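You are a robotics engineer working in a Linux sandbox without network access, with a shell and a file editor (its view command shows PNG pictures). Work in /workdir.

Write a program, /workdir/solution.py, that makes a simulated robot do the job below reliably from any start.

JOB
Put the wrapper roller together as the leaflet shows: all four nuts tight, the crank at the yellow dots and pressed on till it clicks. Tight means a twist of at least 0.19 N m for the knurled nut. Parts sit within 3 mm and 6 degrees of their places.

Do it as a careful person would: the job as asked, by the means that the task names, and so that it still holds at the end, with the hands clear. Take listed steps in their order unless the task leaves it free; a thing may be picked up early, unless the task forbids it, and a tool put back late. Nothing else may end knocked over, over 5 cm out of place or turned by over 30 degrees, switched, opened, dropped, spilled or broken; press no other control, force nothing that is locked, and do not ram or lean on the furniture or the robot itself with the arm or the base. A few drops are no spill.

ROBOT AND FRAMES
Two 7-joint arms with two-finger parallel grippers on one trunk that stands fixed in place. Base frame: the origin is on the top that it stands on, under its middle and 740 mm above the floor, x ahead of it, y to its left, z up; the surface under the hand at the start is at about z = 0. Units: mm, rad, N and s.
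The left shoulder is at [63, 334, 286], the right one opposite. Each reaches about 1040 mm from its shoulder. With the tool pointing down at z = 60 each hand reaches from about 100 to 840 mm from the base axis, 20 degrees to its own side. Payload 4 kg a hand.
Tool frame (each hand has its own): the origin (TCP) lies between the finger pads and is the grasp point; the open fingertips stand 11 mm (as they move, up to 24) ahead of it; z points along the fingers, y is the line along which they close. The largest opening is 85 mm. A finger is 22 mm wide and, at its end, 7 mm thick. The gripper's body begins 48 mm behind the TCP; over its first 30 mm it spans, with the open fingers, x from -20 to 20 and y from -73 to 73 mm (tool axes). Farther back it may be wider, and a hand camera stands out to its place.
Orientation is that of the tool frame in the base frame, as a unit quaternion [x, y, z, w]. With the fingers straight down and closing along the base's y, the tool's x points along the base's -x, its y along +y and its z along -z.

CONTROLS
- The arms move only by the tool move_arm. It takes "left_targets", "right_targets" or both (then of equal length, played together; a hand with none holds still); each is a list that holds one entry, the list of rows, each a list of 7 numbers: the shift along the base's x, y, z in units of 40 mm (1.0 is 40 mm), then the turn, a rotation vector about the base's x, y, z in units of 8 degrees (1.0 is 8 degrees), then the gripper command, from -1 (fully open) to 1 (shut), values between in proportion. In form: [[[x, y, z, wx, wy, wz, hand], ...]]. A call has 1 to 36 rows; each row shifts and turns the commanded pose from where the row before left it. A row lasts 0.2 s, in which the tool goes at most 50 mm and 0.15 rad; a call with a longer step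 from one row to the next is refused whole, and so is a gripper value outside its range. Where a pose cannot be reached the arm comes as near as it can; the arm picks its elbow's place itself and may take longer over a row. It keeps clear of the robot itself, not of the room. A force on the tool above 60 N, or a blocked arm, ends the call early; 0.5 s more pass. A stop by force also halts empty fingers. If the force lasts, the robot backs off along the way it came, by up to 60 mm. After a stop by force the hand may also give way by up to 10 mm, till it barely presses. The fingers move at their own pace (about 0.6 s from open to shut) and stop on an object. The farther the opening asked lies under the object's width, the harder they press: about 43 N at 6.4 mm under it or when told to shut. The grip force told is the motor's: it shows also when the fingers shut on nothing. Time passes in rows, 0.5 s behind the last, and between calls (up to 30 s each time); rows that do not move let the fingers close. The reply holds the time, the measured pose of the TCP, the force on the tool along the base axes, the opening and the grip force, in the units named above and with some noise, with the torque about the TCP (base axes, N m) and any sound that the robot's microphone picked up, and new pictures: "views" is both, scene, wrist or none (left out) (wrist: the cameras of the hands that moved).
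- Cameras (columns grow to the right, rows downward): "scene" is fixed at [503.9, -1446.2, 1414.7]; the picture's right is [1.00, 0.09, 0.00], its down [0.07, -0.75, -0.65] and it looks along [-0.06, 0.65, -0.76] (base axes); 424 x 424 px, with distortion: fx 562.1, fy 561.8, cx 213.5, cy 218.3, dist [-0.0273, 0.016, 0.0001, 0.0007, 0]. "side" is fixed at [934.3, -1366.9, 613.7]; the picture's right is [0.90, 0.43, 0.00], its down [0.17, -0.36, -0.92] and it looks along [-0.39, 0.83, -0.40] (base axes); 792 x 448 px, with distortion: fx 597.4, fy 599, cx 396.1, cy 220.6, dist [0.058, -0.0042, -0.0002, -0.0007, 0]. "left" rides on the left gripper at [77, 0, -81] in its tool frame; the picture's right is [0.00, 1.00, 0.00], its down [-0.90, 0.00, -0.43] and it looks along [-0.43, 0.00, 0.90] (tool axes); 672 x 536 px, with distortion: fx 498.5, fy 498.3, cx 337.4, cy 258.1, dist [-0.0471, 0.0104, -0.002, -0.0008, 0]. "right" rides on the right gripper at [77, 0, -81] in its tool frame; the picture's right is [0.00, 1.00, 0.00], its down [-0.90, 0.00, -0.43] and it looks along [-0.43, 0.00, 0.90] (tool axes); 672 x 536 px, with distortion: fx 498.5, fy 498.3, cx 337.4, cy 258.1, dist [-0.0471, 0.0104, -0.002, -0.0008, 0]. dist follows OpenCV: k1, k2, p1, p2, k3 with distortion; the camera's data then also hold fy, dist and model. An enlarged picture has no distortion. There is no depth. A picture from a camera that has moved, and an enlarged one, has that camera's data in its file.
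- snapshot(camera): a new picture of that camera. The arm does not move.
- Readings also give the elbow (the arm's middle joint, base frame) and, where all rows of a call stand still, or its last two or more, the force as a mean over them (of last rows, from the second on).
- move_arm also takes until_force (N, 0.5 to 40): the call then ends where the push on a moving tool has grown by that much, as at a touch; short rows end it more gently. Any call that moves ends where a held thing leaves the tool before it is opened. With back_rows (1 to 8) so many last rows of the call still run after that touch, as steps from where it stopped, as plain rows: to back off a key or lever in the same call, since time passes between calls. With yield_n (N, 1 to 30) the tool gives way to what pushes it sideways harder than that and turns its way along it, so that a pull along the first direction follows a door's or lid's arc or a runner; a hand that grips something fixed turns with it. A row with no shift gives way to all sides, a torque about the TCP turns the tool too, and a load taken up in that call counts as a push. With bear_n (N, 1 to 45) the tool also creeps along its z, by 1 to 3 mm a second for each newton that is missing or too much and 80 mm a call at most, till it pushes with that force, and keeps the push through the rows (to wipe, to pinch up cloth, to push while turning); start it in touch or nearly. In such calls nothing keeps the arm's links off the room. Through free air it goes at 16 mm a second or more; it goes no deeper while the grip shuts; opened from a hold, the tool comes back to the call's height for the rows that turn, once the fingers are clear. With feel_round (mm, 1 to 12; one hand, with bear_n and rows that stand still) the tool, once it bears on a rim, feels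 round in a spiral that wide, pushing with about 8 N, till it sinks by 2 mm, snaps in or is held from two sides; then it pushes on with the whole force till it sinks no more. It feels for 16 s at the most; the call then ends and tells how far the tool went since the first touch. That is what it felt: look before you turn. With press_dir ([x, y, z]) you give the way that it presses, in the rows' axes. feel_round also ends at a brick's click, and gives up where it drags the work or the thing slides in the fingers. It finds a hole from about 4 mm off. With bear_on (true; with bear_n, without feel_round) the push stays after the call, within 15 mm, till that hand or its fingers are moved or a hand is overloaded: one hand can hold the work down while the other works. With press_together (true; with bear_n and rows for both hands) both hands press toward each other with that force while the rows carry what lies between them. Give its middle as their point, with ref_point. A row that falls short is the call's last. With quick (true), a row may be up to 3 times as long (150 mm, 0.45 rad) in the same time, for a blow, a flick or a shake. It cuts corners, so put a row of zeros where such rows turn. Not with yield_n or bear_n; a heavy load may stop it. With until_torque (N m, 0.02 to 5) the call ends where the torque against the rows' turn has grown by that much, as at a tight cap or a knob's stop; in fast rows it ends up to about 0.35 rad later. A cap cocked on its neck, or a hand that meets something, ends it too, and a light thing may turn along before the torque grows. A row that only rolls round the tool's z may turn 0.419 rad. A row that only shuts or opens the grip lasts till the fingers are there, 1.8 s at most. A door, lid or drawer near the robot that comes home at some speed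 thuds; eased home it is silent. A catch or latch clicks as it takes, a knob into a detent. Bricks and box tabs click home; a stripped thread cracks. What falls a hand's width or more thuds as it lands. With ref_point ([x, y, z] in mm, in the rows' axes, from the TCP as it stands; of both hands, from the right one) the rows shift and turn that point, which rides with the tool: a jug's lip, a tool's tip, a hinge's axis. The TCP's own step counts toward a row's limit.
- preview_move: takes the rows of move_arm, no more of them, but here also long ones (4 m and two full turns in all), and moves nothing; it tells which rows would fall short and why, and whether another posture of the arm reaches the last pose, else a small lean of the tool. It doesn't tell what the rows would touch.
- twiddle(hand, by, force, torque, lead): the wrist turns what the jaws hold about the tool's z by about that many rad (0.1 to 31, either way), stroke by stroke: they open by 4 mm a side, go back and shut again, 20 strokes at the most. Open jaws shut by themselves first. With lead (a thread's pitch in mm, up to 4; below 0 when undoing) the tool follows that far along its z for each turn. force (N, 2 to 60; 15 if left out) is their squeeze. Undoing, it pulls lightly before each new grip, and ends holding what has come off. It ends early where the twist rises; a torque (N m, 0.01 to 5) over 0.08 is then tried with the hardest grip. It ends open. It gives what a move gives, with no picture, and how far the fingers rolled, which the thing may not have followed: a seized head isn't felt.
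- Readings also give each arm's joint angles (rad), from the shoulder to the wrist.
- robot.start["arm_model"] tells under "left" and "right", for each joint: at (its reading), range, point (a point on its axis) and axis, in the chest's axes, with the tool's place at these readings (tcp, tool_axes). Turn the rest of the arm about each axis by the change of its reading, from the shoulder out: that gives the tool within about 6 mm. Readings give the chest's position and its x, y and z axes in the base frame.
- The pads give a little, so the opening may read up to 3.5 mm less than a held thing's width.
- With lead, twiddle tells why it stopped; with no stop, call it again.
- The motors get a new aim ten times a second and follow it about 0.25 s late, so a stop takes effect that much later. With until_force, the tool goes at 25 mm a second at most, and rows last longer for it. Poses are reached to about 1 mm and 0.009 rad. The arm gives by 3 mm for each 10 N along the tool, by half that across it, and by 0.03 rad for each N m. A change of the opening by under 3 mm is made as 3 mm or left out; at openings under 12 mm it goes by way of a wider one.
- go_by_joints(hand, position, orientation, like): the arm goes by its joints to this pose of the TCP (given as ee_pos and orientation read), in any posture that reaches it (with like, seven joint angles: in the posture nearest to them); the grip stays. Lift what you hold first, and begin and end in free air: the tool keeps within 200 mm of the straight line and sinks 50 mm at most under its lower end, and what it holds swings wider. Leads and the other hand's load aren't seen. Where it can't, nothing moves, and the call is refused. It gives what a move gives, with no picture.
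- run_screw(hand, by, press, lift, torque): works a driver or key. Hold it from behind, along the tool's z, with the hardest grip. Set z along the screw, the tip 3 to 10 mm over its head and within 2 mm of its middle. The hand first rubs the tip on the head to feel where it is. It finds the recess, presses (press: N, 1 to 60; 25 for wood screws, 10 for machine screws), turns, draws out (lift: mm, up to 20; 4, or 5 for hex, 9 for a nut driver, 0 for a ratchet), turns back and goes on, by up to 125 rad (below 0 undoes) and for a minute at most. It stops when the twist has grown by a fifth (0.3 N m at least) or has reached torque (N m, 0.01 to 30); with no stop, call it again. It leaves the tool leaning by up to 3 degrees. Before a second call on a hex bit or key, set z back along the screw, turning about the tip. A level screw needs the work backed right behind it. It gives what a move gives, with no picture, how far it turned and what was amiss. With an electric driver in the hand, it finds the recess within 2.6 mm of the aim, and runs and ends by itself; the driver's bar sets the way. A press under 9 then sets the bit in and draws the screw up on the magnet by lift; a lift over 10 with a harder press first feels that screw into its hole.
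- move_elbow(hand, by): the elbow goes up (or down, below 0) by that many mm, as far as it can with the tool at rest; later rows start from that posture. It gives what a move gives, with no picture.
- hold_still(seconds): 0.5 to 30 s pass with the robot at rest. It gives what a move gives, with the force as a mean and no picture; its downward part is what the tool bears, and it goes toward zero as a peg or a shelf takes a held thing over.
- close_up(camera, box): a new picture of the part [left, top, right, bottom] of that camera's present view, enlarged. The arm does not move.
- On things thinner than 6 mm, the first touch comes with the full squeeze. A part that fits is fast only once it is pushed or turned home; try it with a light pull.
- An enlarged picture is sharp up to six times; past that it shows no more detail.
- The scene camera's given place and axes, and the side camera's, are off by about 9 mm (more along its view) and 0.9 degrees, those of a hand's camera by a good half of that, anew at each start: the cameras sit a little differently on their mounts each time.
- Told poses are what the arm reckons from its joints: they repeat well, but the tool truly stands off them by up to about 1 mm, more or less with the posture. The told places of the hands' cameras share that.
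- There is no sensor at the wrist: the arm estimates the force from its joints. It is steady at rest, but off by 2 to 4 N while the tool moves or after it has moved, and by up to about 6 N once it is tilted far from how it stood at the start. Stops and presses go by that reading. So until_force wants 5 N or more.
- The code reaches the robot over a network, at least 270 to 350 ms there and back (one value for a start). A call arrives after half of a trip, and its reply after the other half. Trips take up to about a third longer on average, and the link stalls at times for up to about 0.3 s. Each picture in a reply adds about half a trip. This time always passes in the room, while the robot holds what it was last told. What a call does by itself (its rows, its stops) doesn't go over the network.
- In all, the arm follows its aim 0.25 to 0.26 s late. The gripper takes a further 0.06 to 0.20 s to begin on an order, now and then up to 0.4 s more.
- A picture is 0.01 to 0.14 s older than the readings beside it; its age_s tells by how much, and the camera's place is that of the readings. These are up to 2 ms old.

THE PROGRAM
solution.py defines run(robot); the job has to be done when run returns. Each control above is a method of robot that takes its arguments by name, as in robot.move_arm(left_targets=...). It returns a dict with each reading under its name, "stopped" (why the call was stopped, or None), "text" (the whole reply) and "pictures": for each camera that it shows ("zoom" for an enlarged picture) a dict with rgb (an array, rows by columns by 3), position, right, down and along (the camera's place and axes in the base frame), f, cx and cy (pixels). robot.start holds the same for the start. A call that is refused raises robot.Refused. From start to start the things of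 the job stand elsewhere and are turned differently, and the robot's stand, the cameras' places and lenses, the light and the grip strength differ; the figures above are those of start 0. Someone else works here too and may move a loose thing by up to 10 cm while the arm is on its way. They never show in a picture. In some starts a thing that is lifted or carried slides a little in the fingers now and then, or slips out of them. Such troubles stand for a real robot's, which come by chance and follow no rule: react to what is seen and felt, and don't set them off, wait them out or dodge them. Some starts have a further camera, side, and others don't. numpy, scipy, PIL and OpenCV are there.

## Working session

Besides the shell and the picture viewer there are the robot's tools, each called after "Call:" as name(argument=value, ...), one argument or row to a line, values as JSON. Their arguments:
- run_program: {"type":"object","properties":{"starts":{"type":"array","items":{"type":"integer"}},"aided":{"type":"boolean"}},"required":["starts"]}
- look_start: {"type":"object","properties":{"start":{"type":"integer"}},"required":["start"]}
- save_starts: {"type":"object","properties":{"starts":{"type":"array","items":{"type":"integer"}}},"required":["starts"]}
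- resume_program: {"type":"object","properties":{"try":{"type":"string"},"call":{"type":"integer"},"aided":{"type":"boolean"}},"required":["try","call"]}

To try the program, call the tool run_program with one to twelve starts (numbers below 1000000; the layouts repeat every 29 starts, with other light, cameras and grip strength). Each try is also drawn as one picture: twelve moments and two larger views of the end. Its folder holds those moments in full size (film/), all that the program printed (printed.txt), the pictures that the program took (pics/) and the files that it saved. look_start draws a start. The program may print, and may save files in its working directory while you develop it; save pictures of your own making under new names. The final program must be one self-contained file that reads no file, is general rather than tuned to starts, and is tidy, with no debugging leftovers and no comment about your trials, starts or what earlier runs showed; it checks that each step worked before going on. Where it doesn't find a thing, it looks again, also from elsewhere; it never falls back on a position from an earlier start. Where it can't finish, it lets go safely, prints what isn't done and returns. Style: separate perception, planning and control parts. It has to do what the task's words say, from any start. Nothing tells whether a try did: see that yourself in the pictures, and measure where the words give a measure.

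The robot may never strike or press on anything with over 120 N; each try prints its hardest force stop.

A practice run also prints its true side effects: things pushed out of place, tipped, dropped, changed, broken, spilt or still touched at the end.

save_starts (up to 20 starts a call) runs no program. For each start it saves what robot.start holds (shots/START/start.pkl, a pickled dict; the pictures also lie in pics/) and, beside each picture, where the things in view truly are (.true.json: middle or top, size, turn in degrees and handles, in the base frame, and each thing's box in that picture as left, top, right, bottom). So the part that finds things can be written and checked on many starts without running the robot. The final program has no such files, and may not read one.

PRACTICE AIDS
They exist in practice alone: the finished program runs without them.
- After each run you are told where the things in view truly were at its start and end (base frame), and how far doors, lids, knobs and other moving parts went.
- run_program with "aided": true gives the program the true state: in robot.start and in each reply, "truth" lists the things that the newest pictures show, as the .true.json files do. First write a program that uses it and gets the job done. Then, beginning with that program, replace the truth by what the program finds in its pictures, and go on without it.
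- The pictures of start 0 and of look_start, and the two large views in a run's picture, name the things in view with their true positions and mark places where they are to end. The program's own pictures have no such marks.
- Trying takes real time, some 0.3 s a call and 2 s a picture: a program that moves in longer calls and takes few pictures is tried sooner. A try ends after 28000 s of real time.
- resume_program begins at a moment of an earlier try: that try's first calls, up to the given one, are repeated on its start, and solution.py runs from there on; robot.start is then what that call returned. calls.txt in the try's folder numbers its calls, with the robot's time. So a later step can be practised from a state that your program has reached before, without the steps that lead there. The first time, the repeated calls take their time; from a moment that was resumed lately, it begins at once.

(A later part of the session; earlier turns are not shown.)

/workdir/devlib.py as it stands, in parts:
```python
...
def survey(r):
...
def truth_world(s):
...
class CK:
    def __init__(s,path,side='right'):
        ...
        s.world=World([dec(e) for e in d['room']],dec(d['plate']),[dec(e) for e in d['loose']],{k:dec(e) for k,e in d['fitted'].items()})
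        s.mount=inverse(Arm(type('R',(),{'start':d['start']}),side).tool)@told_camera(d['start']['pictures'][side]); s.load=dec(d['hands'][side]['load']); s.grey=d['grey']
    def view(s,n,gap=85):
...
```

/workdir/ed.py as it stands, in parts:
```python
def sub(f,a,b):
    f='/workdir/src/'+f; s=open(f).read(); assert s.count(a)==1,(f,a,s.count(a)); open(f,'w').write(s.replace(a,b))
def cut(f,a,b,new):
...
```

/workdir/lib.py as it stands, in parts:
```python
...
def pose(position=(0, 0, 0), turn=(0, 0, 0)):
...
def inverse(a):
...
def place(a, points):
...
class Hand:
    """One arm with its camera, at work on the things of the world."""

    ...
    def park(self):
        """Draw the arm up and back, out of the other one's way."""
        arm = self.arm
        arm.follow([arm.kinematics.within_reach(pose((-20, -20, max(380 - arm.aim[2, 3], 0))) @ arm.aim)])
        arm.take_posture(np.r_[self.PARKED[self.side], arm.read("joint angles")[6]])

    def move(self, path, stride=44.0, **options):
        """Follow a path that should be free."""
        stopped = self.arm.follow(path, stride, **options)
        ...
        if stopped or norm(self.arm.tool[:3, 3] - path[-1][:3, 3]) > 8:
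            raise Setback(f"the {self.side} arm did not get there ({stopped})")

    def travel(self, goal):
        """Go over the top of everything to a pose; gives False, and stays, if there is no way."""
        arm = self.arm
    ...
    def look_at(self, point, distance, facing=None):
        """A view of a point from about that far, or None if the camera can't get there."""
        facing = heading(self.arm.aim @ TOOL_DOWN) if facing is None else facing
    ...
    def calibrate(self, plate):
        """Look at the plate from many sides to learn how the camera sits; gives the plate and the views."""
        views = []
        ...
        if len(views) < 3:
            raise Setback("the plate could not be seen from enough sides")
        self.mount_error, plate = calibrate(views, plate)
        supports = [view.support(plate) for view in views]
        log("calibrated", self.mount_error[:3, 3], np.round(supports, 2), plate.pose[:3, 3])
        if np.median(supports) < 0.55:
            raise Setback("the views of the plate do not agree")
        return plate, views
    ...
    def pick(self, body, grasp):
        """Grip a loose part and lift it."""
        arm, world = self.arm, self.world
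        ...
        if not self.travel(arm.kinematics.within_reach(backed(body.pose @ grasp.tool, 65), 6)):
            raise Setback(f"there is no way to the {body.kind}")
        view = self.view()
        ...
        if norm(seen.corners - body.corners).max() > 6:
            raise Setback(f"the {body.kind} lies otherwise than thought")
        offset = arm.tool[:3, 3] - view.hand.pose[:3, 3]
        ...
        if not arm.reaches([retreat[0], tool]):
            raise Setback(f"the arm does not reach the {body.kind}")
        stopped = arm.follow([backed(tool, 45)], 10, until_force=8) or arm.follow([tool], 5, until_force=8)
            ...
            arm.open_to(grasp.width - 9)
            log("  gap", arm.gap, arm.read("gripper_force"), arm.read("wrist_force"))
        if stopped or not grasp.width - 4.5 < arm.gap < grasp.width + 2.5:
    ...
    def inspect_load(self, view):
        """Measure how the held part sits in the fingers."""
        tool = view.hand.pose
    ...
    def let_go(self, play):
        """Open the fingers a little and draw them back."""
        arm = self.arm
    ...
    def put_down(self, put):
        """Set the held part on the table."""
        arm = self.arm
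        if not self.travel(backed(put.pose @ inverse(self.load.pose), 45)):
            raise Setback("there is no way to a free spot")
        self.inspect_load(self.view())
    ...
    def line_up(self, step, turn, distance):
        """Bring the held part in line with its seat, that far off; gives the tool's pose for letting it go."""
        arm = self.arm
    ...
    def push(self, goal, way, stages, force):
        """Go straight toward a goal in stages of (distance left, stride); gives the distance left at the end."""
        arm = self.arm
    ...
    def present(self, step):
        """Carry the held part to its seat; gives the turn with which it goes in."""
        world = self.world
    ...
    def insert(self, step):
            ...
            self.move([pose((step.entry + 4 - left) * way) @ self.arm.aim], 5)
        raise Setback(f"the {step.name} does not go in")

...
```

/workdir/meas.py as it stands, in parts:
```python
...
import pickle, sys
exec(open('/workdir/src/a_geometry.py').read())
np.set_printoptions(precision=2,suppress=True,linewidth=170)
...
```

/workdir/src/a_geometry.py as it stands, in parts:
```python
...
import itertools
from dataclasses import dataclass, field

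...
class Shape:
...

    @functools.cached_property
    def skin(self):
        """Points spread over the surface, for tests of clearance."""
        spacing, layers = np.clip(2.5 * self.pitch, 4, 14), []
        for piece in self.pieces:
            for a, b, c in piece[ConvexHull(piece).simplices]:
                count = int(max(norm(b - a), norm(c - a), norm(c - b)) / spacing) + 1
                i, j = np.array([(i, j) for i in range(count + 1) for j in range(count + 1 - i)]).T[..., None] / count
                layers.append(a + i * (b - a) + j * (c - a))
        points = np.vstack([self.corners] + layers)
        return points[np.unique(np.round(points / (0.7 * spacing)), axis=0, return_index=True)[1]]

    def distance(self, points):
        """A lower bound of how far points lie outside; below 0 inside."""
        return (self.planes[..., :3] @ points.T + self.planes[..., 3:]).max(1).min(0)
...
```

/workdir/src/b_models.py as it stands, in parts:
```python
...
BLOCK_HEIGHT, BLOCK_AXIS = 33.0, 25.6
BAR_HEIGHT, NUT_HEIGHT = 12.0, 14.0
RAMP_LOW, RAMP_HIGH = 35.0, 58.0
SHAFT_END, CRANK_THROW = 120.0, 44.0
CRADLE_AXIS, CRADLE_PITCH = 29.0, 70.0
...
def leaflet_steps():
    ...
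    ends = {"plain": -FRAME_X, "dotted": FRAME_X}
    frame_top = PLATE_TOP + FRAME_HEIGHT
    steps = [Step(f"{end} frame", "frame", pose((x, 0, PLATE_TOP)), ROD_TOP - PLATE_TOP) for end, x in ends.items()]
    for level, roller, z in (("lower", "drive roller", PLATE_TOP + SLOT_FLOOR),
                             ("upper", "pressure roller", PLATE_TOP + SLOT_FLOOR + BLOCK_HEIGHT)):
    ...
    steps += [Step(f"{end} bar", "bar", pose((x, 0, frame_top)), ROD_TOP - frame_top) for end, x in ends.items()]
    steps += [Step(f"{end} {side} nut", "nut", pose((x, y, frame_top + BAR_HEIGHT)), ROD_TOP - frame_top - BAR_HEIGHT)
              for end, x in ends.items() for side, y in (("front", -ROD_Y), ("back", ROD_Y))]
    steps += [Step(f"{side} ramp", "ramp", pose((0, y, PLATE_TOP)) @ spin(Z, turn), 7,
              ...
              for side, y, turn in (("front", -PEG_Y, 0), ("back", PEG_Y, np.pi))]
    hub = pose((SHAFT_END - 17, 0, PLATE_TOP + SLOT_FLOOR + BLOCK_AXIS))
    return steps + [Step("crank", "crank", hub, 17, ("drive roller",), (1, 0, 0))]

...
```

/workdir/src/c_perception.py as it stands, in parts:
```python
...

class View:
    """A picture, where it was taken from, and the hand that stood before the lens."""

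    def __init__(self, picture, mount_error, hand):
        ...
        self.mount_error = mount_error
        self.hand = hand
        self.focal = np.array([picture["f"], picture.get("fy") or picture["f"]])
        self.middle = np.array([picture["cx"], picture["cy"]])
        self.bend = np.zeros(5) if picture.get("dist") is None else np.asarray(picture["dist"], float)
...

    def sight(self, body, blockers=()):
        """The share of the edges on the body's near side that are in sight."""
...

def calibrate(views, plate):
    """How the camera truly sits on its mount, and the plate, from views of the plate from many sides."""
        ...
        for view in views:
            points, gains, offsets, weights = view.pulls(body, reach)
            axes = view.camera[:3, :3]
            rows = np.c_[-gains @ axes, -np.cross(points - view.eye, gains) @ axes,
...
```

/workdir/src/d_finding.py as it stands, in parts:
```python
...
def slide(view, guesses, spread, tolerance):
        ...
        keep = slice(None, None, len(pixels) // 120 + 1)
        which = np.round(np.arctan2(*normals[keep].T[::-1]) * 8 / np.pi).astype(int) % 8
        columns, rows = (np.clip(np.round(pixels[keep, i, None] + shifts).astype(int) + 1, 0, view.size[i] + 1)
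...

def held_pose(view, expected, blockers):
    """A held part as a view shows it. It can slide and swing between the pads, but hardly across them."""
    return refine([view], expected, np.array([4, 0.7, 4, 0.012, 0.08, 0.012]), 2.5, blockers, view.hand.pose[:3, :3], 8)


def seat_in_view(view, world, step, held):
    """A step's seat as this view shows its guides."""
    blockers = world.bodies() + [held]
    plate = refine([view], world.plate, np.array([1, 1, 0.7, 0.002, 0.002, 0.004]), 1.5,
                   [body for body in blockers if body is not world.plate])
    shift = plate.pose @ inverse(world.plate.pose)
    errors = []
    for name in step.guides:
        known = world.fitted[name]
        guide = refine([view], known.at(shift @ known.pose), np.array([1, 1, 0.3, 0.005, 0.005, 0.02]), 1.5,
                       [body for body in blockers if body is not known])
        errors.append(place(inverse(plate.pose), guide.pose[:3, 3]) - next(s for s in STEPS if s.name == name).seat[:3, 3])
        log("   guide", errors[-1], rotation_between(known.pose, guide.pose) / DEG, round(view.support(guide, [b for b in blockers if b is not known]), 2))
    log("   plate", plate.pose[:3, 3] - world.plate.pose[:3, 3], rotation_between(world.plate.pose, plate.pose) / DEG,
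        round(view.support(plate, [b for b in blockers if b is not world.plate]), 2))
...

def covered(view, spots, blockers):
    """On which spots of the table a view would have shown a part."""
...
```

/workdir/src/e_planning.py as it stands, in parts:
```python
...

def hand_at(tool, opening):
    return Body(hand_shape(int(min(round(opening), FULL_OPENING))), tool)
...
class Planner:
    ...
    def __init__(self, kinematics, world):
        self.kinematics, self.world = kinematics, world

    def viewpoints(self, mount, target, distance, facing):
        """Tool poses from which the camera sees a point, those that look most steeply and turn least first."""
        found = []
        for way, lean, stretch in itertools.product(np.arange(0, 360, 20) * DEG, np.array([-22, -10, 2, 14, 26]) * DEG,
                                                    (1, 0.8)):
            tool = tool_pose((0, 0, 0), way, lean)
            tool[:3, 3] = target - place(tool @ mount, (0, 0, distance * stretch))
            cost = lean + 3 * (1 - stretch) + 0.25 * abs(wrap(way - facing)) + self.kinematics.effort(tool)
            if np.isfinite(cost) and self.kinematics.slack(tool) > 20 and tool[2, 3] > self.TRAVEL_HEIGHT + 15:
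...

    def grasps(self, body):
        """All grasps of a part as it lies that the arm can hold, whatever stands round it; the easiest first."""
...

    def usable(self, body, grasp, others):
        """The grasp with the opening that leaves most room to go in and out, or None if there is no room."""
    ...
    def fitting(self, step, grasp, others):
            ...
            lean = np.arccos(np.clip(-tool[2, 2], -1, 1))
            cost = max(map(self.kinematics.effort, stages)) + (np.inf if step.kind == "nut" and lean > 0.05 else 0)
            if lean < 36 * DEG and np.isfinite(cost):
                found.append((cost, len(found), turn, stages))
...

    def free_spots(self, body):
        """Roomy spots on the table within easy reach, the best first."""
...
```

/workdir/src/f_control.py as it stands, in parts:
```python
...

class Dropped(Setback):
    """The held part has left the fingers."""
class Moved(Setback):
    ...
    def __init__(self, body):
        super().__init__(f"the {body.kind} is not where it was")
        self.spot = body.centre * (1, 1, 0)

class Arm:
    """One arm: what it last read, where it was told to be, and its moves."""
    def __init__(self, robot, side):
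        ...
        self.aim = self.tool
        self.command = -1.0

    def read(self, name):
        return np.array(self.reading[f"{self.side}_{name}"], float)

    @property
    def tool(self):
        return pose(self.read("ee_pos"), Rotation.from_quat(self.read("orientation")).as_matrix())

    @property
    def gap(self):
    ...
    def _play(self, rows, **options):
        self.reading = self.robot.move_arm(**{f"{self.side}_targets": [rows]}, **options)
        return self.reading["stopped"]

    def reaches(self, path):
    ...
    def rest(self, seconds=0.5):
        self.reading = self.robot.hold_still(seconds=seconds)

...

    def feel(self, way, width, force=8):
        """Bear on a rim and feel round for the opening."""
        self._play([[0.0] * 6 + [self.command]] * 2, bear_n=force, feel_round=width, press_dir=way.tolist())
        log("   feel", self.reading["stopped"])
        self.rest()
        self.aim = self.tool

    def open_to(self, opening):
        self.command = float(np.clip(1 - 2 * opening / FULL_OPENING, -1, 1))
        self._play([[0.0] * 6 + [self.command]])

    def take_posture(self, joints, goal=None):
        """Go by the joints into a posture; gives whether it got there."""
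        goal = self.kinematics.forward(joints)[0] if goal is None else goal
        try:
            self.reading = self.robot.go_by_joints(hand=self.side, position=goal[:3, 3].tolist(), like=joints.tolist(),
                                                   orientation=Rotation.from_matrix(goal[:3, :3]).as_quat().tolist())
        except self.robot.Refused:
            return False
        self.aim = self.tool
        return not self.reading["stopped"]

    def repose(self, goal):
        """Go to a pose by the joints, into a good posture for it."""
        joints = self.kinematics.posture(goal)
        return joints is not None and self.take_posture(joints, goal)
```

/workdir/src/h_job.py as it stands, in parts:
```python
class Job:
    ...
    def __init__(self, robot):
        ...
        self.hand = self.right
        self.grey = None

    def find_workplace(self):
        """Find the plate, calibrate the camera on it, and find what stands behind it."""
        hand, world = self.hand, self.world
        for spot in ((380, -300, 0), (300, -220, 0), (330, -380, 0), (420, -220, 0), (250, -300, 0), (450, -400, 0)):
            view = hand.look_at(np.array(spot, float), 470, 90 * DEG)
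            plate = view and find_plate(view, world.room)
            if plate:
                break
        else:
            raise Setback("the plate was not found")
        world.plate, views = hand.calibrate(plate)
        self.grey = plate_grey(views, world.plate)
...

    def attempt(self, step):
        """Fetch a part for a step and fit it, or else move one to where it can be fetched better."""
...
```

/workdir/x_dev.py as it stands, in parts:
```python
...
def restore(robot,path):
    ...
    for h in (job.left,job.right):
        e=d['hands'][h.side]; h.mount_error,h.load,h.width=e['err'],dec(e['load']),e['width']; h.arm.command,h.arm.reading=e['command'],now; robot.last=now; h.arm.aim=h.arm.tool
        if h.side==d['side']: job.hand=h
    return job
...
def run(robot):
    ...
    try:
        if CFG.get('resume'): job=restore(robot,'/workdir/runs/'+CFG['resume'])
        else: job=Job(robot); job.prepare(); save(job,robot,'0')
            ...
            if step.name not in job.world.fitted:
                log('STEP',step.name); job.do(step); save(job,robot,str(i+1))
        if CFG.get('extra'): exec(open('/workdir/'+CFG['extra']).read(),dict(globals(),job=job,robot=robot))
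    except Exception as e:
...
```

```bash
kill -- -$(cat /tmp/bash_jobs.1000/6cf47d15a403/pid); cd /workdir && export OMP_NUM_THREADS=1 OPENBLAS_NUM_THREADS=1 && timeout 100 python3 - <<'E'
from devlib import *
for s in range(29):
    K,W=truth_world(s); 
    r=[norm((place(W.plate.pose,(x,y,0))-K.shoulder)[:2]) for x in(-85,85) for y in (-30,30)]
    print(s,W.plate.pose[:2,3].round(),K.shoulder.round(),np.round(r),len(W.loose), [ (b.kind[:3],*place(inverse(W.plate.pose),b.centre)[:2].round().astype(int).tolist()) for b in W.loose if norm((b.centre-K.shoulder)[:2])<200 or norm((b.centre-K.shoulder)[:2])>690])
print(K.spans,K.hand_length)
E
```

```text
0 [ 392. -279.] [  60. -330.  286.] [267. 322. 373. 414.] 16 [('fra', -145, -128), ('blo', 328, 324)]
1 [ 357. -244.] [  60. -330.  286.] [249. 308. 336. 381.] 16 [('fra', -138, -105), ('blo', -234, -221), ('nut', -274, -137)]
2 [ 392. -421.] [  60. -330.  286.] [257. 294. 409. 434.] 16 [('bar', -201, -232), ('blo', -127, -156), ('ram', -243, -18), ('nut', -390, -59)]
3 [ 357. -244.] [  60. -330.  286.] [249. 308. 336. 381.] 16 [('blo', -9, -183), ('blo', -233, -139)]
4 [ 357. -244.] [  60. -330.  286.] [249. 308. 336. 381.] 16 [('blo', -87, -135), ('nut', -223, -121)]
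5 [ 357. -244.] [  60. -330.  286.] [249. 308. 336. 381.] 16 [('bar', -219, -168), ('blo', -130, -181), ('blo', 305, 264), ('nut', -274, -227)]
6 [ 357. -244.] [  60. -330.  286.] [249. 308. 336. 381.] 16 [('blo', -228, -181), ('blo', -93, -144), ('nut', -199, -123)]
7 [ 357. -244.] [  60. -330.  286.] [249. 308. 336. 381.] 16 [('bar', -64, -172), ('nut', -201, -175)]
8 [ 392. -279.] [  60. -330.  286.] [267. 322. 373. 414.] 16 [('blo', -247, -98), ('nut', -276, -155), ('nut', -302, -113)]
9 [ 322. -279.] [  60. -330.  286.] [201. 259. 302. 343.] 16 [('blo', -84, -128), ('ram', -234, -133), ('bar', 303, 303)]
10 [ 357. -385.] [  60. -330.  286.] [216. 260. 363. 390.] 15 [('fra', -150, -31), ('bar', -183, -245)]
11 [ 392. -350.] [  60. -330.  286.] [252. 300. 385. 418.] 16 [('fra', -198, -108), ('bar', 323, 196), ('nut', -254, -117)]
12 [ 357. -244.] [  60. -330.  286.] [249. 308. 336. 381.] 16 [('bar', -16, -202)]
13 [ 357. -244.] [  60. -330.  286.] [249. 308. 336. 381.] 16 [('blo', -70, -134), ('blo', 300, 261), ('nut', -157, -123)]
14 [ 357. -315.] [  60. -330.  286.] [222. 276. 342. 379.] 16 [('blo', -300, -63), ('nut', -237, -101)]
15 [ 357. -385.] [  60. -330.  286.] [216. 259. 363. 390.] 16 [('fra', -158, -30), ('blo', -138, -197), ('blo', -99, -132), ('nut', -287, -53), ('nut', -203, -85)]
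16 [ 357. -244.] [  60. -330.  286.] [249. 307. 336. 381.] 15 [('blo', -167, -151)]
17 [ 322. -209.] [  60. -330.  286.] [241. 301. 303. 353.] 16 [('fra', -83, -154)]
18 [ 357. -385.] [  60. -330.  286.] [216. 260. 363. 390.] 15 [('fra', -162, -30), ('bar', -122, -145), ('blo', -268, -71), ('nut', -290, 15)]
19 [ 428. -315.] [  60. -330.  286.] [292. 343. 412. 450.] 16 [('blo', 251, 281), ('nut', -275, -139), ('nut', -326, -98)]
20 [ 357. -244.] [  60. -330.  286.] [249. 308. 336. 381.] 16 [('fra', -76, -155)]
21 [ 357. -244.] [  60. -330.  286.] [249. 308. 336. 381.] 16 [('fra', -145, -83)]
22 [ 357. -244.] [  60. -330.  286.] [249. 308. 336. 381.] 16 [('bar', -50, -142)]
23 [ 357. -244.] [  60. -330.  286.] [249. 308. 336. 381.] 16 [('fra', -120, -150), ('blo', -34, -266), ('nut', -220, -187)]
24 [ 357. -385.] [  60. -330.  286.] [216. 260. 363. 390.] 16 [('fra', -63, -157), ('blo', -140, -222), ('blo', 314, 301), ('nut', -348, -92)]
25 [ 286. -173.] [  60. -330.  286.] [244. 303. 276. 330.] 16 [('fra', -133, -157), ('bar', -138, -261), ('fra', 41, -168)]
26 [ 392. -350.] [  60. -330.  286.] [252. 300. 385. 418.] 16 [('bar', -139, -204), ('blo', -157, -122), ('nut', -272, -105)]
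27 [ 357. -244.] [  60. -330.  286.] [249. 308. 336. 381.] 16 [('fra', -133, -72), ('bar', -218, -173), ('blo', 288, 311)]
28 [ 286. -244.] [  60. -330.  286.] [192. 251. 265. 311.] 16 [('bar', 60, -172), ('blo', -146, -146), ('nut', -202, -125)]
[np.float64(243.26745999506866), np.float64(735.0798019231128)] 309.50008077543697
```

```bash
cd /workdir && cp -r src src_v1 && python3 - <<'E'
from ed import *
# ---- models
sub('b_models.py','BAR_HEIGHT, NUT_HEIGHT = 12.0, 14.0\n','BAR_HEIGHT, NUT_HEIGHT = 12.0, 14.0\nTHREAD_LENGTH, THREAD_PITCH = 6.0, 1.0\n')
sub('b_models.py','SHAFT_END, CRANK_THROW = 120.0, 44.0','SHAFT_END, HUB_DEPTH, CRANK_THROW = 120.0, 14.0, 44.0')
sub('b_models.py','''pose((x, y, frame_top + BAR_HEIGHT)), ROD_TOP - frame_top - BAR_HEIGHT)
''','''pose((x, y, bar_top)), ROD_TOP - bar_top - THREAD_LENGTH,
                   release=pose(THREAD_LENGTH * Z))
''')
sub('b_models.py','''    frame_top = PLATE_TOP + FRAME_HEIGHT
''','''    frame_top = PLATE_TOP + FRAME_HEIGHT
    bar_top = frame_top + BAR_HEIGHT
''')
sub('b_models.py','SHAFT_END - 17, 0,','SHAFT_END - HUB_DEPTH, 0,')
sub('b_models.py','hub, 17, ("drive roller",)','hub, HUB_DEPTH + 2, ("drive roller",)')
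# ---- finding
cut('d_finding.py','def held_pose(','def seat_in_view','''def held_pose(view, expected, blockers):
    """A held part as a view shows it. It can slide and swing between the pads, but hardly across them."""
    tool = view.hand.pose

    def fitted(guess):
        fit = refine([view], guess, np.array([4, 0.7, 4, 0.012, 0.08, 0.012]), 2.5, blockers, tool[:3, :3], 8)
        return view.support(fit, blockers), fit

    support, held = fitted(expected)
    pads = place(tool, 10 * Z)
    slid = [expected.at(nudged(expected.pose, np.r_[tool[:3, :3] @ (x, 0, z), angle * DEG * tool[:3, 1]], pads))
            for x, z, angle in itertools.product(range(-9, 10, 3), range(-6, 13, 3), range(-21, 22, 7))]
    slid.sort(key=lambda guess: -view.evidence(guess, expected))
    rival_support, rival = max(map(fitted, slid[:4]), key=lambda pair: pair[0])
    if rival_support > support + 0.03: log("   rival", round(support, 2), round(rival_support, 2), pose_error(held.pose, rival.pose))
    return rival if rival_support > support + 0.08 else held


''')
sub('c_perception.py','''    def sight(self, body''','''    @functools.cached_property
    def wide_maps(self):
        return np.array([cv2.GaussianBlur(cv2.dilate(m, np.ones((9, 9))), (0, 0), 3) for m in self.edge_maps])

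    def evidence(self, body, like):
        """Roughly how well a body lies on the picture's edges, judged by those that show of one nearly like it."""
        if self.traced[0] is not like:
            points, _, normals = self.trace(like)
            self.traced = like, place(inverse(like.pose), points), direction_bins(normals)
        _, points, bins = self.traced
        columns, rows = np.clip(np.round(self.project(place(body.pose, points))).astype(int), 0, self.size - 1).T
        return float(self.wide_maps[bins, rows, columns].sum())

    def sight(self, body''')
sub('c_perception.py','''        self.hand = hand
''','''        self.hand = hand
        self.traced = (None,)
''')
sub('c_perception.py','''class View:
''','''def direction_bins(normals):
    """Which of eight directions each of some edge normals has."""
    return np.round(np.arctan2(normals[:, 1], normals[:, 0]) * 8 / np.pi).astype(int) % 8


class View:
''')
sub('d_finding.py','which = np.round(np.arctan2(*normals[keep].T[::-1]) * 8 / np.pi).astype(int) % 8','which = direction_bins(normals[keep])')
sub('c_perception.py','def calibrate(views, plate):','def calibrate(views, plate, blockers):')
sub('c_perception.py','''offsets, weights = view.pulls(body, reach)
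            axes''','''offsets, weights = view.pulls(body, reach, blockers)
            axes''')
sub('d_finding.py','''def covered(''','''def fitted_pose(view, expected, blockers):
    """A part that has been let go, as a view shows it: (support, body)."""
    seen = refine([view], expected, np.array([3, 3, 3, 0.05, 0.05, 0.05]), 3, blockers, rounds=8)
    return view.support(seen, blockers), seen


def covered(''')
E
python3 - <<'E'
import sys; sys.path.insert(0,'/workdir')
from ed import *
# ---- planning
sub('e_planning.py','''        self.kinematics, self.world = kinematics, world

''','''        self.kinematics, self.world = kinematics, world
        self.failed = []

    def effort(self, tool):
        """A cost for working at a pose; it grows with each failure there."""
        alike = sum(norm(tool[:3, 3] - other[:3, 3]) < 9 and norm(rotation_between(tool, other)) < 7 * DEG
                    for other in self.failed)
        return self.kinematics.effort(tool) + 2.0 * alike

''')
cut('e_planning.py','    def grasps(self, body):','    def usable(','''    def holds(self, body):
        """All grasps from above of a part as it lies, whatever the arm's reach and whatever stands round it."""
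        for lean, pinch, side in itertools.product(self.LEANS, PARTS[body.kind].pinches, (-1, 1)):
            axis, foot = body.pose[:3, :3] @ pinch.axis, place(body.pose, pinch.point)
            edge = 9 * np.clip(lean / (40 * DEG), -1, 1)
            foot[2] = max(foot[2] - pinch.depth, body.corners[:, 2].min() + 2) + (11 - abs(edge)) * abs(np.sin(lean))
            tool = tool_pose(foot, np.arctan2(axis[1], axis[0]) + side * np.pi / 2, lean)
            tool = tool @ pose((-edge, 0, -tip_reach(pinch.width)))
            if abs(axis[2]) < 0.3:
                yield Grasp(inverse(body.pose) @ tool, pinch.width, pinch.width, pinch.cost + 2.5 * abs(lean))

    def grasps(self, body):
        """The grasps of a part that the arm can reach, the easiest first."""
        found = [replace(grasp, cost=grasp.cost + self.effort(body.pose @ grasp.tool)) for grasp in self.holds(body)]
        return sorted((grasp for grasp in found if np.isfinite(grasp.cost)), key=lambda grasp: grasp.cost)

''')
sub('a_geometry.py','from dataclasses import dataclass, field','from dataclasses import dataclass, field, replace')
sub('e_planning.py','''            cost = max(map(self.kinematics.effort, stages)) + (np.inf if step.kind == "nut" and lean > 0.05 else 0)
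''','''            cost = max(map(self.effort, stages))
            if step.kind == "nut":
                cost = max(cost, self.kinematics.effort(over_nut(self.world.plate.pose @ step.seat, tool)))
''')
sub('e_planning.py','''def hand_at(''','''def over_nut(nut, tool):
    """The tool upright on a nut, facing as it does."""
    return tool_pose(nut[:3, 3] + (2 + tip_reach(25)) * Z, heading(tool @ spin(Z, -np.pi / 2)) + np.pi / 2)


def hand_at(''')
cut('e_planning.py','    def free_spots(self, body):',None,'''    def serves(self, step):
        """Whether the arm can do a step at all, given a part that lies well."""
        part = resting(step.kind, PARTS[step.kind].rests[0], np.zeros(3), 0)
        others = self.world.bodies(*self.world.loose)
        fits = (self.fitting(step, grasp, others) for grasp in self.holds(part))
        return any(fit and fit[0] < 3 for fit in fits)

    def free_spots(self, body, taker):
        """Roomy spots on the table within easy reach of this arm and of the taker, the best first."""
        spots, others = self.world.spots(35), self.world.bodies(body)
        room = np.min([other.distance(spots + 10 * Z) for other in others], 0) - body.shape.radius
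        strain = np.max([np.abs(norm((spots - p.kinematics.shoulder)[:, :2]) - 420) for p in (self, taker)], 0)
        x, y, _ = place(inverse(self.world.plate.pose), spots).T
        cost = strain / 200 + (strain / 200) ** 4 + norm(spots - body.centre) / 600 - np.minimum(room, 50) / 25
        safe = (room > 8) & (np.abs(x) < 380) & (y > -230) & (y < 200) & (norm((spots - body.centre)[:, :2]) > 50)
        return spots[safe][np.argsort(cost[safe])]

    def shelf(self, body, grasp, step, taker):
        """Where to put a part down from a grasp, upright or nearer to it, for a taker to fetch it; or None."""
        others = self.world.bodies(body)
        rests = [up for up in PARTS[body.kind].rests if abs(grasp.tool[:3, 1] @ up) < 0.2]
        rests.sort(key=lambda up: tilt_of(resting(body.kind, up, np.zeros(3), 0)))
        trials = 6
        for up, spot in itertools.product(rests, self.free_spots(body, taker)[:10]):
            options = [resting(body.kind, up, spot, yaw) for yaw in np.arange(0, 360, 30) * DEG]
            if step and tilt_of(options[0]) > max(tilt_of(body) - 0.5, 0.1):
                break
            for put in sorted(options, key=lambda put: self.effort(put.pose @ grasp.tool))[:6]:
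                tool = put.pose @ grasp.tool
                if trials and tool[2, 2] < -0.5 and self.effort(tool) < 0.5 and self.usable(put, grasp, others):
                    if step is None or tilt_of(put) > 0.1 or taker.direct(put, step, others):
                        return put
                    trials -= 1
        return None

    def relay(self, body, step, taker):
        """How to take a part to a better place on the table: (grasp, the part there) or None."""
        others = self.world.bodies(body)
        usable = filter(None, (self.usable(body, grasp, others) for grasp in self.grasps(body)))
        for grasp in itertools.islice(usable, 14):
            put = self.shelf(body, grasp, step, taker)
            if put:
                return grasp, put
        return None

    def blockers(self, body):
        """The loose neighbours without which a part could be gripped, the nearest first."""
        near = [other for other in self.world.loose if other is not body and other.gap_to(body, 80) < 80]
        for other in sorted(near, key=lambda other: other.gap_to(body, 80)):
            if any(self.usable(body, grasp, self.world.bodies(body, other)) for grasp in self.grasps(body)):
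                yield other
''')
# ---- control
cut('f_control.py','class Dropped(','class Arm:','''class Lost(Setback):
    """A part is not where it was thought to be; it should lie within some radius of a spot."""

    def __init__(self, message, spot, radius):
        super().__init__(message)
        self.spot, self.radius = spot * (1, 1, 0), radius


''')
sub('f_control.py','''        self.command = -1.0

''','''        self.command = -1.0
        self.heard = ""

    def _call(self, control, **arguments):
        self.reading = getattr(self.robot, control)(**arguments)
        self.heard += str(self.reading.get("heard") or "")
        if self.reading.get("heard"): log("   HEARD", self.reading["heard"])
        return self.reading["stopped"]

''')
sub('f_control.py','''        self.reading = self.robot.move_arm(**{f"{self.side}_targets": [rows]}, **options)
        return self.reading["stopped"]
''','''        return self._call("move_arm", **{f"{self.side}_targets": [rows]}, **options)

    def _stay(self, count, **options):
        return self._play([[0.0] * 6 + [self.command]] * count, **options)
''')
sub('f_control.py','self.reading = self.robot.hold_still(seconds=seconds)','self._call("hold_still", seconds=seconds)')
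cut('f_control.py','    def feel(self','    def repose(','''    def feel(self, way, width, force=8):
        """Bear on a rim and feel round for the opening."""
        self._stay(2, bear_n=force, feel_round=width, press_dir=way.tolist())
        log("   feel", self.reading["stopped"])
        self.rest()
        self.aim = self.tool

    def bear(self, way, force):
        """Push along a way with a force."""
        self._stay(3, bear_n=force, press_dir=way.tolist())
        self.rest()
        self.aim = self.tool

    def open_to(self, opening):
        self.command = float(np.clip(1 - 2 * opening / FULL_OPENING, -1, 1))
        self._stay(1)

    def screw(self, angle, torque):
        """Turn a nut down, stroke by stroke; gives how far the fingers rolled and why they stopped."""
        stopped = self._call("twiddle", hand=self.side, by=angle, force=15, torque=torque, lead=THREAD_PITCH)
        self.aim = self.tool
        return float(self.reading.get("fingers rolled", 0)), stopped or ""

    def take_posture(self, joints, goal=None):
        """Go by the joints into a posture; gives whether it got there."""
        goal = self.kinematics.forward(joints)[0] if goal is None else goal
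        try:
            stopped = self._call("go_by_joints", hand=self.side, position=goal[:3, 3].tolist(), like=joints.tolist(),
                                 orientation=Rotation.from_matrix(goal[:3, :3]).as_quat().tolist())
        except self.robot.Refused:
            return False
        self.aim = self.tool
        return not stopped

''')
E
cat > src/g_hand.py <<'E'


class Hand:
    """One arm with its camera, at work on the things of the world."""

    PARKED = {"left": (0.8, -0.3, 0, 0.9, 0, 0.9), "right": (-0.3, -0.3, 0, 0.9, 0, 0.9)}
    TIGHT, TIGHT_ENOUGH = 0.28, 0.22

    def __init__(self, robot, side, world):
        self.robot, self.side, self.world = robot, side, world
        self.arm = Arm(robot, side)
        self.planner = Planner(self.arm.kinematics, world)
        self.mount = inverse(self.arm.tool) @ told_camera(robot.start["pictures"][side])
        self.mount_error = np.eye(4)
        self.calibrated = False
        self.load = None
        self.width = 0.0
        self.held_at = np.zeros(3)

    # ---- getting about

    def park(self):
        """Draw the arm up and back, out of the other one's way."""
        arm = self.arm
        arm.follow([arm.kinematics.within_reach(pose(max(250 - arm.aim[2, 3], 0) * Z) @ arm.aim)])
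        arm.follow([arm.kinematics.within_reach(pose((-20, -20, max(380 - arm.aim[2, 3], 0))) @ arm.aim)])
        arm.take_posture(np.r_[self.PARKED[self.side], arm.read("joint angles")[6]])

    def unpark(self):
        """Bring the hand down from its parking posture, pointing down over the table."""
        arm = self.arm
        if arm.aim[2, 3] > 600:
            spot = self.world.plate.centre[:2] + 0.3 * (arm.kinematics.shoulder - self.world.plate.centre)[:2]
            bearing = np.arctan2(*(spot - arm.kinematics.shoulder[:2])[::-1])
            if not arm.repose(arm.kinematics.within_reach(tool_pose((*spot, 400), bearing + np.pi), 40)):
                raise Setback(f"the {self.side} arm does not come down")

    def move(self, path, stride=44.0, **options):
        """Follow a path that should be free."""
        stopped = self.arm.follow(path, stride, **options)
        self.check_hold()
        if stopped or norm(self.arm.tool[:3, 3] - path[-1][:3, 3]) > 8:
            raise Setback(f"the {self.side} arm did not get there ({stopped})")

    def travel(self, goal):
        """Go over the top of everything to a pose; gives False, and stays, if there is no way."""
        arm = self.arm
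        routes = self.planner.routes(arm.aim, goal, arm.gap, self.load)
        tried = []
        for route in itertools.islice(routes, 4):
            if arm.reaches(route):
                self.move(route)
                return True
            tried.append(route)
        if tried:
            leave, arrive = (arm.kinematics.within_reach(pose(70 * Z) @ tried[0][index]) for index in (0, -2))
            if arm.kinematics.posture(arrive) is not None and arm.reaches([tried[0][0], leave]):
                self.move([tried[0][0], leave])
                reposed = arm.repose(arrive)
                log("   repose", reposed)
                self.check_hold()
                if reposed and arm.reaches(tried[0][-2:]):
                    self.move(tried[0][-2:])
                    return True
        return False

    def check_hold(self):
        here = self.arm.tool[:3, 3]
        if self.load and self.arm.gap < self.width - 5.5:
            kind, self.load = self.load.kind, None
            raise Lost(f"the {kind} slipped out of the fingers", here, 200)
        self.held_at = here

    # ---- looking

    def view(self):
        self.arm.rest()
        self.check_hold()
        picture = self.robot.snapshot(camera=self.side)["pictures"][self.side]
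        fingers = Body(finger_shape(round(self.arm.gap)), told_camera(picture) @ inverse(self.mount))
        return View(picture, self.mount_error, fingers)

    def look_at(self, point, distance, facing=None):
        """A view of a point from about that far, or None if the camera can't get there."""
        facing = heading(self.arm.aim @ TOOL_DOWN) if facing is None else facing
        if not self.load and self.arm.gap < 80 and self.arm.aim[2, 3] > 200:
            self.arm.open_to(FULL_OPENING)
        for tool in itertools.islice(self.planner.viewpoints(self.mount, point, distance, facing), 0, 16, 4):
            if self.travel(tool):
                if not self.load and self.arm.gap < 80:
                    self.arm.open_to(FULL_OPENING)
                return self.view()
        return None

    def calibrate(self, plate):
        """Look at the plate from many sides to learn how the camera sits; gives the plate and the views."""
        views = []
        for facing, lean, distance in ((105, -25, 330), (135, 12, 400), (180, -5, 340), (225, 10, 400),
                                       (270, -25, 330), (330, 0, 340), (60, -10, 330), (20, 0, 330), (300, 10, 330)):
            tool = tool_pose((0, 0, 0), heading(plate.pose) + facing * DEG, lean * DEG)
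            tool[:3, 3] = place(plate.pose, 45 * Z) - place(tool @ self.mount, distance * Z)
            near = self.arm.kinematics.within_reach(tool, 25)
            if len(views) < 6 and norm(near[:3, 3] - tool[:3, 3]) < 50 and self.arm.kinematics.effort(near) < 1:
                if self.travel(near):
                    views.append(self.view())
        if len(views) < 3:
            raise Setback("the plate could not be seen from enough sides")
        fitted = list(self.world.fitted.values())
        self.mount_error, plate = calibrate(views, plate, fitted)
        supports = [view.support(plate, fitted) for view in views]
        log("calibrated", self.mount_error[:3, 3], np.round(supports, 2), plate.pose[:3, 3])
        if np.median(supports) < 0.5:
            raise Setback("the views of the plate do not agree")
        self.calibrated = True
        return plate, views

    # ---- picking up and putting down

    def pick(self, body, grasp):
        """Grip a loose part and lift it."""
        arm, world = self.arm, self.world
        arm.open_to(grasp.opening)
        if not self.travel(arm.kinematics.within_reach(backed(body.pose @ grasp.tool, 65), 6)):
            self.planner.failed.append(body.pose @ grasp.tool)
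            raise Setback(f"there is no way to the {body.kind}")
        view = self.view()
        seen = sighted(view, body, world.bodies(body))
        world.loose.remove(body)
        if seen is None:
            self.planner.failed.append(body.pose @ grasp.tool)
            raise Lost(f"the {body.kind} is not where it was", body.centre, 160)
        world.loose.append(seen)
        log("  pick", body.kind, seen.centre, "off", seen.centre - body.centre, rotation_between(body.pose, seen.pose)[2] / DEG,
            "support", round(view.support(seen, world.bodies(seen)), 2), "lean", round(np.arccos(-arm.tool[2, 2]) / DEG))
        if norm(seen.corners - body.corners).max() > 6:
            raise Setback(f"the {body.kind} lies otherwise than thought")
        offset = arm.tool[:3, 3] - view.hand.pose[:3, 3]
        tool = pose(offset) @ seen.pose @ grasp.tool
        retreat = [backed(tool, distance) for distance in (30, 65)]
        if not arm.reaches([retreat[0], tool]):
            self.planner.failed.append(tool)
            raise Setback(f"the arm does not reach the {body.kind}")
        stopped = arm.follow([backed(tool, 45)], 10, until_force=8) or arm.follow([tool], 5, until_force=8)
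        if not stopped:
            arm.settle(tool)
            arm.open_to(grasp.width - 9)
            log("  gap", arm.gap, arm.read("gripper_force"), arm.read("wrist_force"))
        world.loose.remove(seen)
        if stopped or not grasp.width - 4.5 < arm.gap < grasp.width + 2.5:
            self.planner.failed.append(tool)
            arm.open_to(grasp.opening)
            arm.follow(retreat[1:], 20)
            raise Lost(f"the fingers missed the {seen.kind}", seen.centre, 160)
        self.load, self.width = seen.at(inverse(grasp.tool)), grasp.width
        self.move([pose(6 * Z) @ tool], 4)
        self.move([arm.kinematics.within_reach(pose(6 * Z) @ pose_, 6) for pose_ in retreat], 15)

    @property
    def grasp(self):
        return Grasp(inverse(self.load.pose), self.width, self.width, 0)

    def inspect_load(self, view):
        """Measure how the held part sits in the fingers."""
        tool = view.hand.pose
        held = held_pose(view, self.load.at(tool @ self.load.pose), self.world.bodies())
        change = pose_error(self.load.pose, inverse(tool) @ held.pose)
        log("  load", change[:3], change[3:] / DEG, round(view.support(held, self.world.bodies()), 2), self.arm.gap)
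        self.load = held.at(inverse(tool) @ held.pose)
        return held

    def let_go(self, play):
        """Open the fingers a little and draw them back."""
        arm = self.arm
        self.load = None
        arm.open_to(self.width + play)
        arm.follow([arm.kinematics.within_reach(backed(arm.aim, 40), 4)], 8, until_force=15)

    def put_down(self, put):
        """Set the held part on the table."""
        arm = self.arm
        if not self.travel(backed(put.pose @ inverse(self.load.pose), 45)):
            self.planner.failed.append(put.pose @ inverse(self.load.pose))
            raise Setback("there is no way to a free spot")
        self.inspect_load(self.view())
        tool = put.pose @ inverse(self.load.pose)
        self.move([pose(8 * Z) @ tool], 10)
        arm.follow([pose(-2 * Z) @ tool], 1.5, until_force=5)
        self.check_hold()
        self.let_go(18)
        self.world.loose.append(put)

    # ---- fitting

    def present(self, step):
        """Carry the held part to its seat; gives the turn with which it goes in."""
        world = self.world
        for _ in range(2):
            fit = self.planner.fitting(step, self.grasp, world.bodies())
            if fit is None:
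                break
            way = world.plate.pose[:3, :3] @ step.way
            seat = world.plate.pose @ step.seat @ step.release @ fit[1]
            there = pose((step.entry + 12) * way) @ seat
            there = pose(max(ROD_TOP + 12 - self.load.at(there).corners[:, 2].min(), 0) * Z) @ there
            if self.travel(there @ inverse(self.load.pose)):
                return fit[1]
            self.planner.failed.append(seat @ inverse(self.load.pose))
        raise Setback(f"the {step.name} can't be brought to its place as it is held")

    def line_up(self, step, turn, distance):
        """Bring the held part in line with its seat, that far off; gives the tool's pose for letting it go."""
        arm = self.arm
        for _ in range(4):
            view = self.view()
            held = self.inspect_load(view)
            seat = seat_in_view(view, self.world, step, held)
            goal = pose(arm.tool[:3, 3] - view.hand.pose[:3, 3]) @ seat @ step.release @ turn @ inverse(self.load.pose)
            way = seat[:3, :3] @ (inverse(step.seat)[:3, :3] @ step.way)
            there = pose(distance * way) @ goal
            error = pose_error(arm.tool, there)
            log("  line up", error[:3], error[3:] / DEG)
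            if norm(error[:3] - way * (error[:3] @ way)) < 0.7 and norm(error[:3]) < 2 and norm(error[3:]) < 0.6 * DEG:
                break
            if error[2] < -14:
                arm.settle(pose(-error[2] * Z) @ there)
                self.move([pose(error[2] * Z) @ arm.aim], 5, until_force=8)
            else:
                arm.settle(there)
        return goal, way

    def push(self, goal, way, stages, force):
        """Go straight toward a goal in stages of (distance left, stride); gives the distance left at the end."""
        arm = self.arm
        for left, stride in stages:
            step = left - (arm.tool[:3, 3] - goal[:3, 3]) @ way
            if step < 0 and arm.follow([pose(step * way) @ arm.aim], stride, until_force=force):
                break
        arm.rest()
        self.check_hold()
        error = pose_error(goal, arm.tool)
        log("  pushed", error[:3], error[3:] / DEG, arm.read("wrist_force"), arm.read("torque"))
        return error[:3] @ way

    def feed(self, goal, way, entry, slack=2.0):
        """Push the held part along its guides, feeling round where it catches; gives whether it got there."""
        stages = [(max(entry - 20, 5), 2), (5, 5), (-3, 1.5)]
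        left = self.push(goal, way, stages, 7)
        for _ in range(3):
            if left < slack:
                break
            self.arm.feel(-way, 3)
            before, left = left, self.push(goal, way, stages, 7)
            if before - left < 1.5:
                break
        return left < slack

    def press_on(self, goal, way, entry):
        """Press the held crank on till it clicks, and draw the roller back to its middle; gives whether it clicked."""
        arm = self.arm
        arm.heard = ""
        if not self.feed(goal, way, entry, 6):
            return False
        for force in range(8, 27, 3):
            if "snap" not in arm.heard and "click" not in arm.heard:
                arm.bear(-way, force)
                self.check_hold()
                log("  bear", force, pose_error(goal, arm.tool)[:3] @ way, arm.read("wrist_force") @ way)
        if "snap" not in arm.heard and "click" not in arm.heard:
            return False
        home = arm.tool[:3, 3] @ way
        for _ in range(16):
            arm.follow([pose(1.5 * way) @ arm.aim] * 2, 5)
            log("  draw", pose_error(goal, arm.tool)[:3] @ way, arm.read("wrist_force") @ way)
            if arm.tool[:3, 3] @ way > home + 4.2:
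                break
        return True

    def tighten(self, nut):
        """Run a nut down from the start of its thread and tighten it."""
        arm = self.arm
        self.load = None
        arm.open_to(self.width + 9)
        arm.follow([over_nut(nut, arm.aim)], 5)
        arm.settle(arm.aim)
        expected, rolled, tight = 2 * np.pi * THREAD_LENGTH / THREAD_PITCH, 0.0, False
        for _ in range(10):
            angle, stopped = arm.screw(float(np.clip(expected - rolled, 5, 19)),
                                       self.TIGHT if rolled < expected + 6 else self.TIGHT_ENOUGH)
            rolled += angle
            log("  screw", angle, stopped, arm.tool[:3, 3] - nut[:3, 3], arm.gap)
            tight = "torque asked" in stopped and rolled > expected - 7
            if tight or "nothing" in stopped or rolled > expected + 16:
                break
        self.let_go(10)
        return tight

    def insert(self, step):
        """Put the held part into its seat, make it fast if it has to be, and let it go."""
        arm = self.arm
        turn = self.present(step)
        for _ in range(3):
            goal, way = self.line_up(step, turn, step.entry + 4)
            if (self.press_on if step.kind == "crank" else self.feed)(goal, way, step.entry):
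                break
            self.move([pose((step.entry + 4 - (arm.tool - goal)[:3, 3] @ way) * way) @ arm.aim], 5, until_force=20)
        else:
            self.planner.failed.append(goal)
            raise Setback(f"the {step.name} does not go in")
        seat = self.world.plate.pose @ step.seat
        if step.kind == "nut":
            if not self.tighten(goal @ self.load.pose):
                raise Lost(f"the {step.name} did not get tight", seat[:3, 3], 250)
        elif step.kind == "crank":
            self.let_go(25)
            arm.rest(4)
            turn = np.eye(4)
        else:
            self.let_go(8)
        self.confirm(step, Body(PARTS[step.kind].shape, seat @ turn, step.kind))

    def confirm(self, step, body):
        """Look whether a part that has been let go sits in its place."""
        view = self.view()
        support, seen = fitted_pose(view, body, self.world.bodies())
        error = pose_error(body.pose, seen.pose)
        log("  confirm", round(support, 2), self.world.plate.pose[:3, :3].T @ error[:3], self.world.plate.pose[:3, :3].T @ error[3:] / DEG,
            len(view.trace(seen, self.world.bodies())[0]))
        self.world.fitted[step.name] = body
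E
python3 - <<'E'
import sys; sys.path.insert(0,'/workdir')
from ed import *
sub('h_job.py','''        self.grey = None

''','''        self.grey = None

    def use(self, hand):
        """Go on with this hand, the other one out of the way."""
        if hand is not self.hand:
            log("USE", hand.side)
            self.hand.park()
            self.hand = hand
        hand.unpark()
        if not hand.calibrated:
            hand.calibrate(self.world.plate)

''')
cut('h_job.py','    def attempt(self, step):',None,'''    def search(self, kind, clue):
        """Look for what is missing, first where it was lost, then all over the table."""
        world = self.world
        self.use(self.right)
        rounds = [(clue.spot, clue.radius, True)] if clue else []
        rounds += [(world.plate.centre * (1, 1, 0), 620, all_rests) for all_rests in (False, True)]
        for spot, radius, all_rests in rounds:
            self.survey(spot, radius, all_rests=all_rests)
            if not world.missing() or any(body.kind == kind for body in world.loose) and radius > 600:
                return

    def attempt(self, step):
        """Fetch a part for a step and fit it, or else move something so that one can be fetched."""
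        world = self.world
        hands = (self.right, self.left)
        parts = [body for body in world.loose if body.kind == step.kind]
        for taker in (hand for hand in hands if hand.planner.serves(step)):
            plans = [(plan[0] + norm(body.centre - world.plate.centre) / 1000, plan[1], body) for body in parts
                     for plan in [taker.planner.direct(body, step, world.bodies(body))] if plan]
            if plans:
                _, grasp, body = min(plans, key=lambda plan: plan[0])
                self.use(taker)
                taker.pick(body, grasp)
                return taker.insert(step)
            errands = itertools.chain(((body, step) for body in parts),
                                      ((other, None) for body in parts for other in self.right.planner.blockers(body)))
            for body, purpose in errands:
                for hand in hands:
                    plan = hand.planner.relay(body, purpose, taker.planner)
                    if plan:
                        log("  RELAY", body.kind, hand.side, plan[1].centre)
                        self.use(hand)
                        hand.pick(body, plan[0])
                        return hand.put_down(plan[1])
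        raise Setback(f"no {step.kind} can be gripped")

    def set_aside(self):
        """Put down whatever the hand still holds."""
        hand = self.hand
        if hand.load:
            put = hand.planner.shelf(hand.load.at(hand.arm.tool @ hand.load.pose), hand.grasp, None, hand.planner)
            if put is None:
                raise Setback(f"there is no place to put the {hand.load.kind} down")
            hand.put_down(put)

    def prepare(self):
        self.left.park()
        views = self.find_workplace()
        self.survey(self.world.plate.centre * (1, 1, 0), 620, views)

    def do(self, step):
        """Do one step, recovering from what goes wrong on the way."""
        clue, reason = None, ""
        for _ in range(10):
            try:
                self.set_aside()
                if clue or not any(body.kind == step.kind for body in self.world.loose):
                    lost, clue = clue, None
                    self.search(step.kind, lost)
                self.attempt(step)
            except Lost as lost:
                log("LOST", lost)
                clue, reason = lost, lost
            except Setback as setback:
                log("SETBACK", setback)
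                reason = setback
            if step.name in self.world.fitted:
                return
        raise Setback(reason)
''')
sub('g_hand.py','''        if not self.load and self.arm.gap < 80 and self.arm.aim[2, 3] > 200:
            self.arm.open_to(FULL_OPENING)
''','')
E
python3 - <<'E'
import re
s=open('/workdir/x_dev.py').read()
s=s.replace("h.arm.aim=h.arm.tool\n","h.arm.aim=h.arm.tool; h.calibrated=norm(h.mount_error[:3,3])>0\n")
s=s.replace("        if CFG.get('extra')","        if not CFG.get('extra'): job.hand.park()\n        if CFG.get('extra')")
s=s.replace("if CFG.get('resume'): job=restore(robot,'/workdir/runs/'+CFG['resume'])","if CFG.get('resume'): job=restore(robot,'/workdir/runs/'+CFG['resume'])")
s=s.replace("log('STEP',step.name);","log('STEP',step.name,'call',robot.n);")
open('/workdir/x_dev.py','w').write(s)
E
cat > t4.py <<'E'
from devlib import *
import sys,time
for s in map(int,sys.argv[1:]):
    K,W=truth_world(s); st=pickle.load(open(f'/workdir/shots/{s}/start.pkl','rb')); PP={'R':Planner(K,W),'L':Planner(Kinematics(st,'left'),W)}; out=[]; t0=time.time()
    for step in STEPS:
      for rep in range(4):
        c=[b for b in W.loose if b.kind==step.kind]
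        if not c: break
        done=None
        for n,P in PP.items():
            if not P.serves(step): continue
            plans=[(p[0],i,p[1]) for i,b in enumerate(c) for p in [P.direct(b,step,W.bodies(b))] if p]
            if plans:
                cost,i,g=min(plans); b=c[i]; t=b.pose@g.tool; lean=np.arccos(-t[2,2])/DEG
                if cost>1.5 or n=='L': out.append(f'{n}:{step.kind[:5]}:{cost:.1f}/{lean:.0f}/{g.opening-g.width:.0f}')
                W.loose.remove(b); W.fitted[step.name]=b.at(W.plate.pose@step.seat); done='fit'; break
            for b,pu in itertools.chain(((b,step) for b in c),((o,None) for b in c for o in PP['R'].blockers(b))):
                for m,Q in PP.items():
                    r=Q.relay(b,pu,P)
                    if r: out.append(f'RELAY{m}{n} {b.kind}/{np.arccos(-(b.pose@r[0].tool)[2,2])/DEG:.0f}'); W.loose.remove(b); W.loose.append(r[1]); done='relay'; break
                if done: break
            if done: break
        if not done: out.append(f'FAIL {step.name}'); W.loose.remove(c[0]); W.fitted[step.name]=c[0].at(W.plate.pose@step.seat)
        if done!='relay': break
    print(s,f'{time.time()-t0:.0f}s',' '.join(out),flush=True)
E
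export OMP_NUM_THREADS=1 OPENBLAS_NUM_THREADS=1; echo '{}' > cfg.json; python3 build.py x_dev.py && (timeout 150 python3 t4.py 25 21 9 0 > /tmp/a.txt 2>&1 & timeout 150 python3 t4.py 28 8 10 1 > /tmp/b.txt 2>&1; wait; cat /tmp/a.txt /tmp/b.txt)
```

```text
25 5s RELAYRR bar/45 L:ramp:0.1/0/20
21 21s RELAYRR ramp/0
9 7s RELAYRR block/45 RELAYRR block/45 RELAYRR ramp/32
0 13s RELAYRR block/20 R:nut:1.7/32/14
28 21s L:block:0.3/0/14 RELAYLR block/32 R:bar:2.7/32/9 R:ramp:1.9/20/20
8 18s RELAYRR block/20 FAIL upper dotted block
10 3s R:bar:1.6/32/20
1 3s RELAYRR block/45
```

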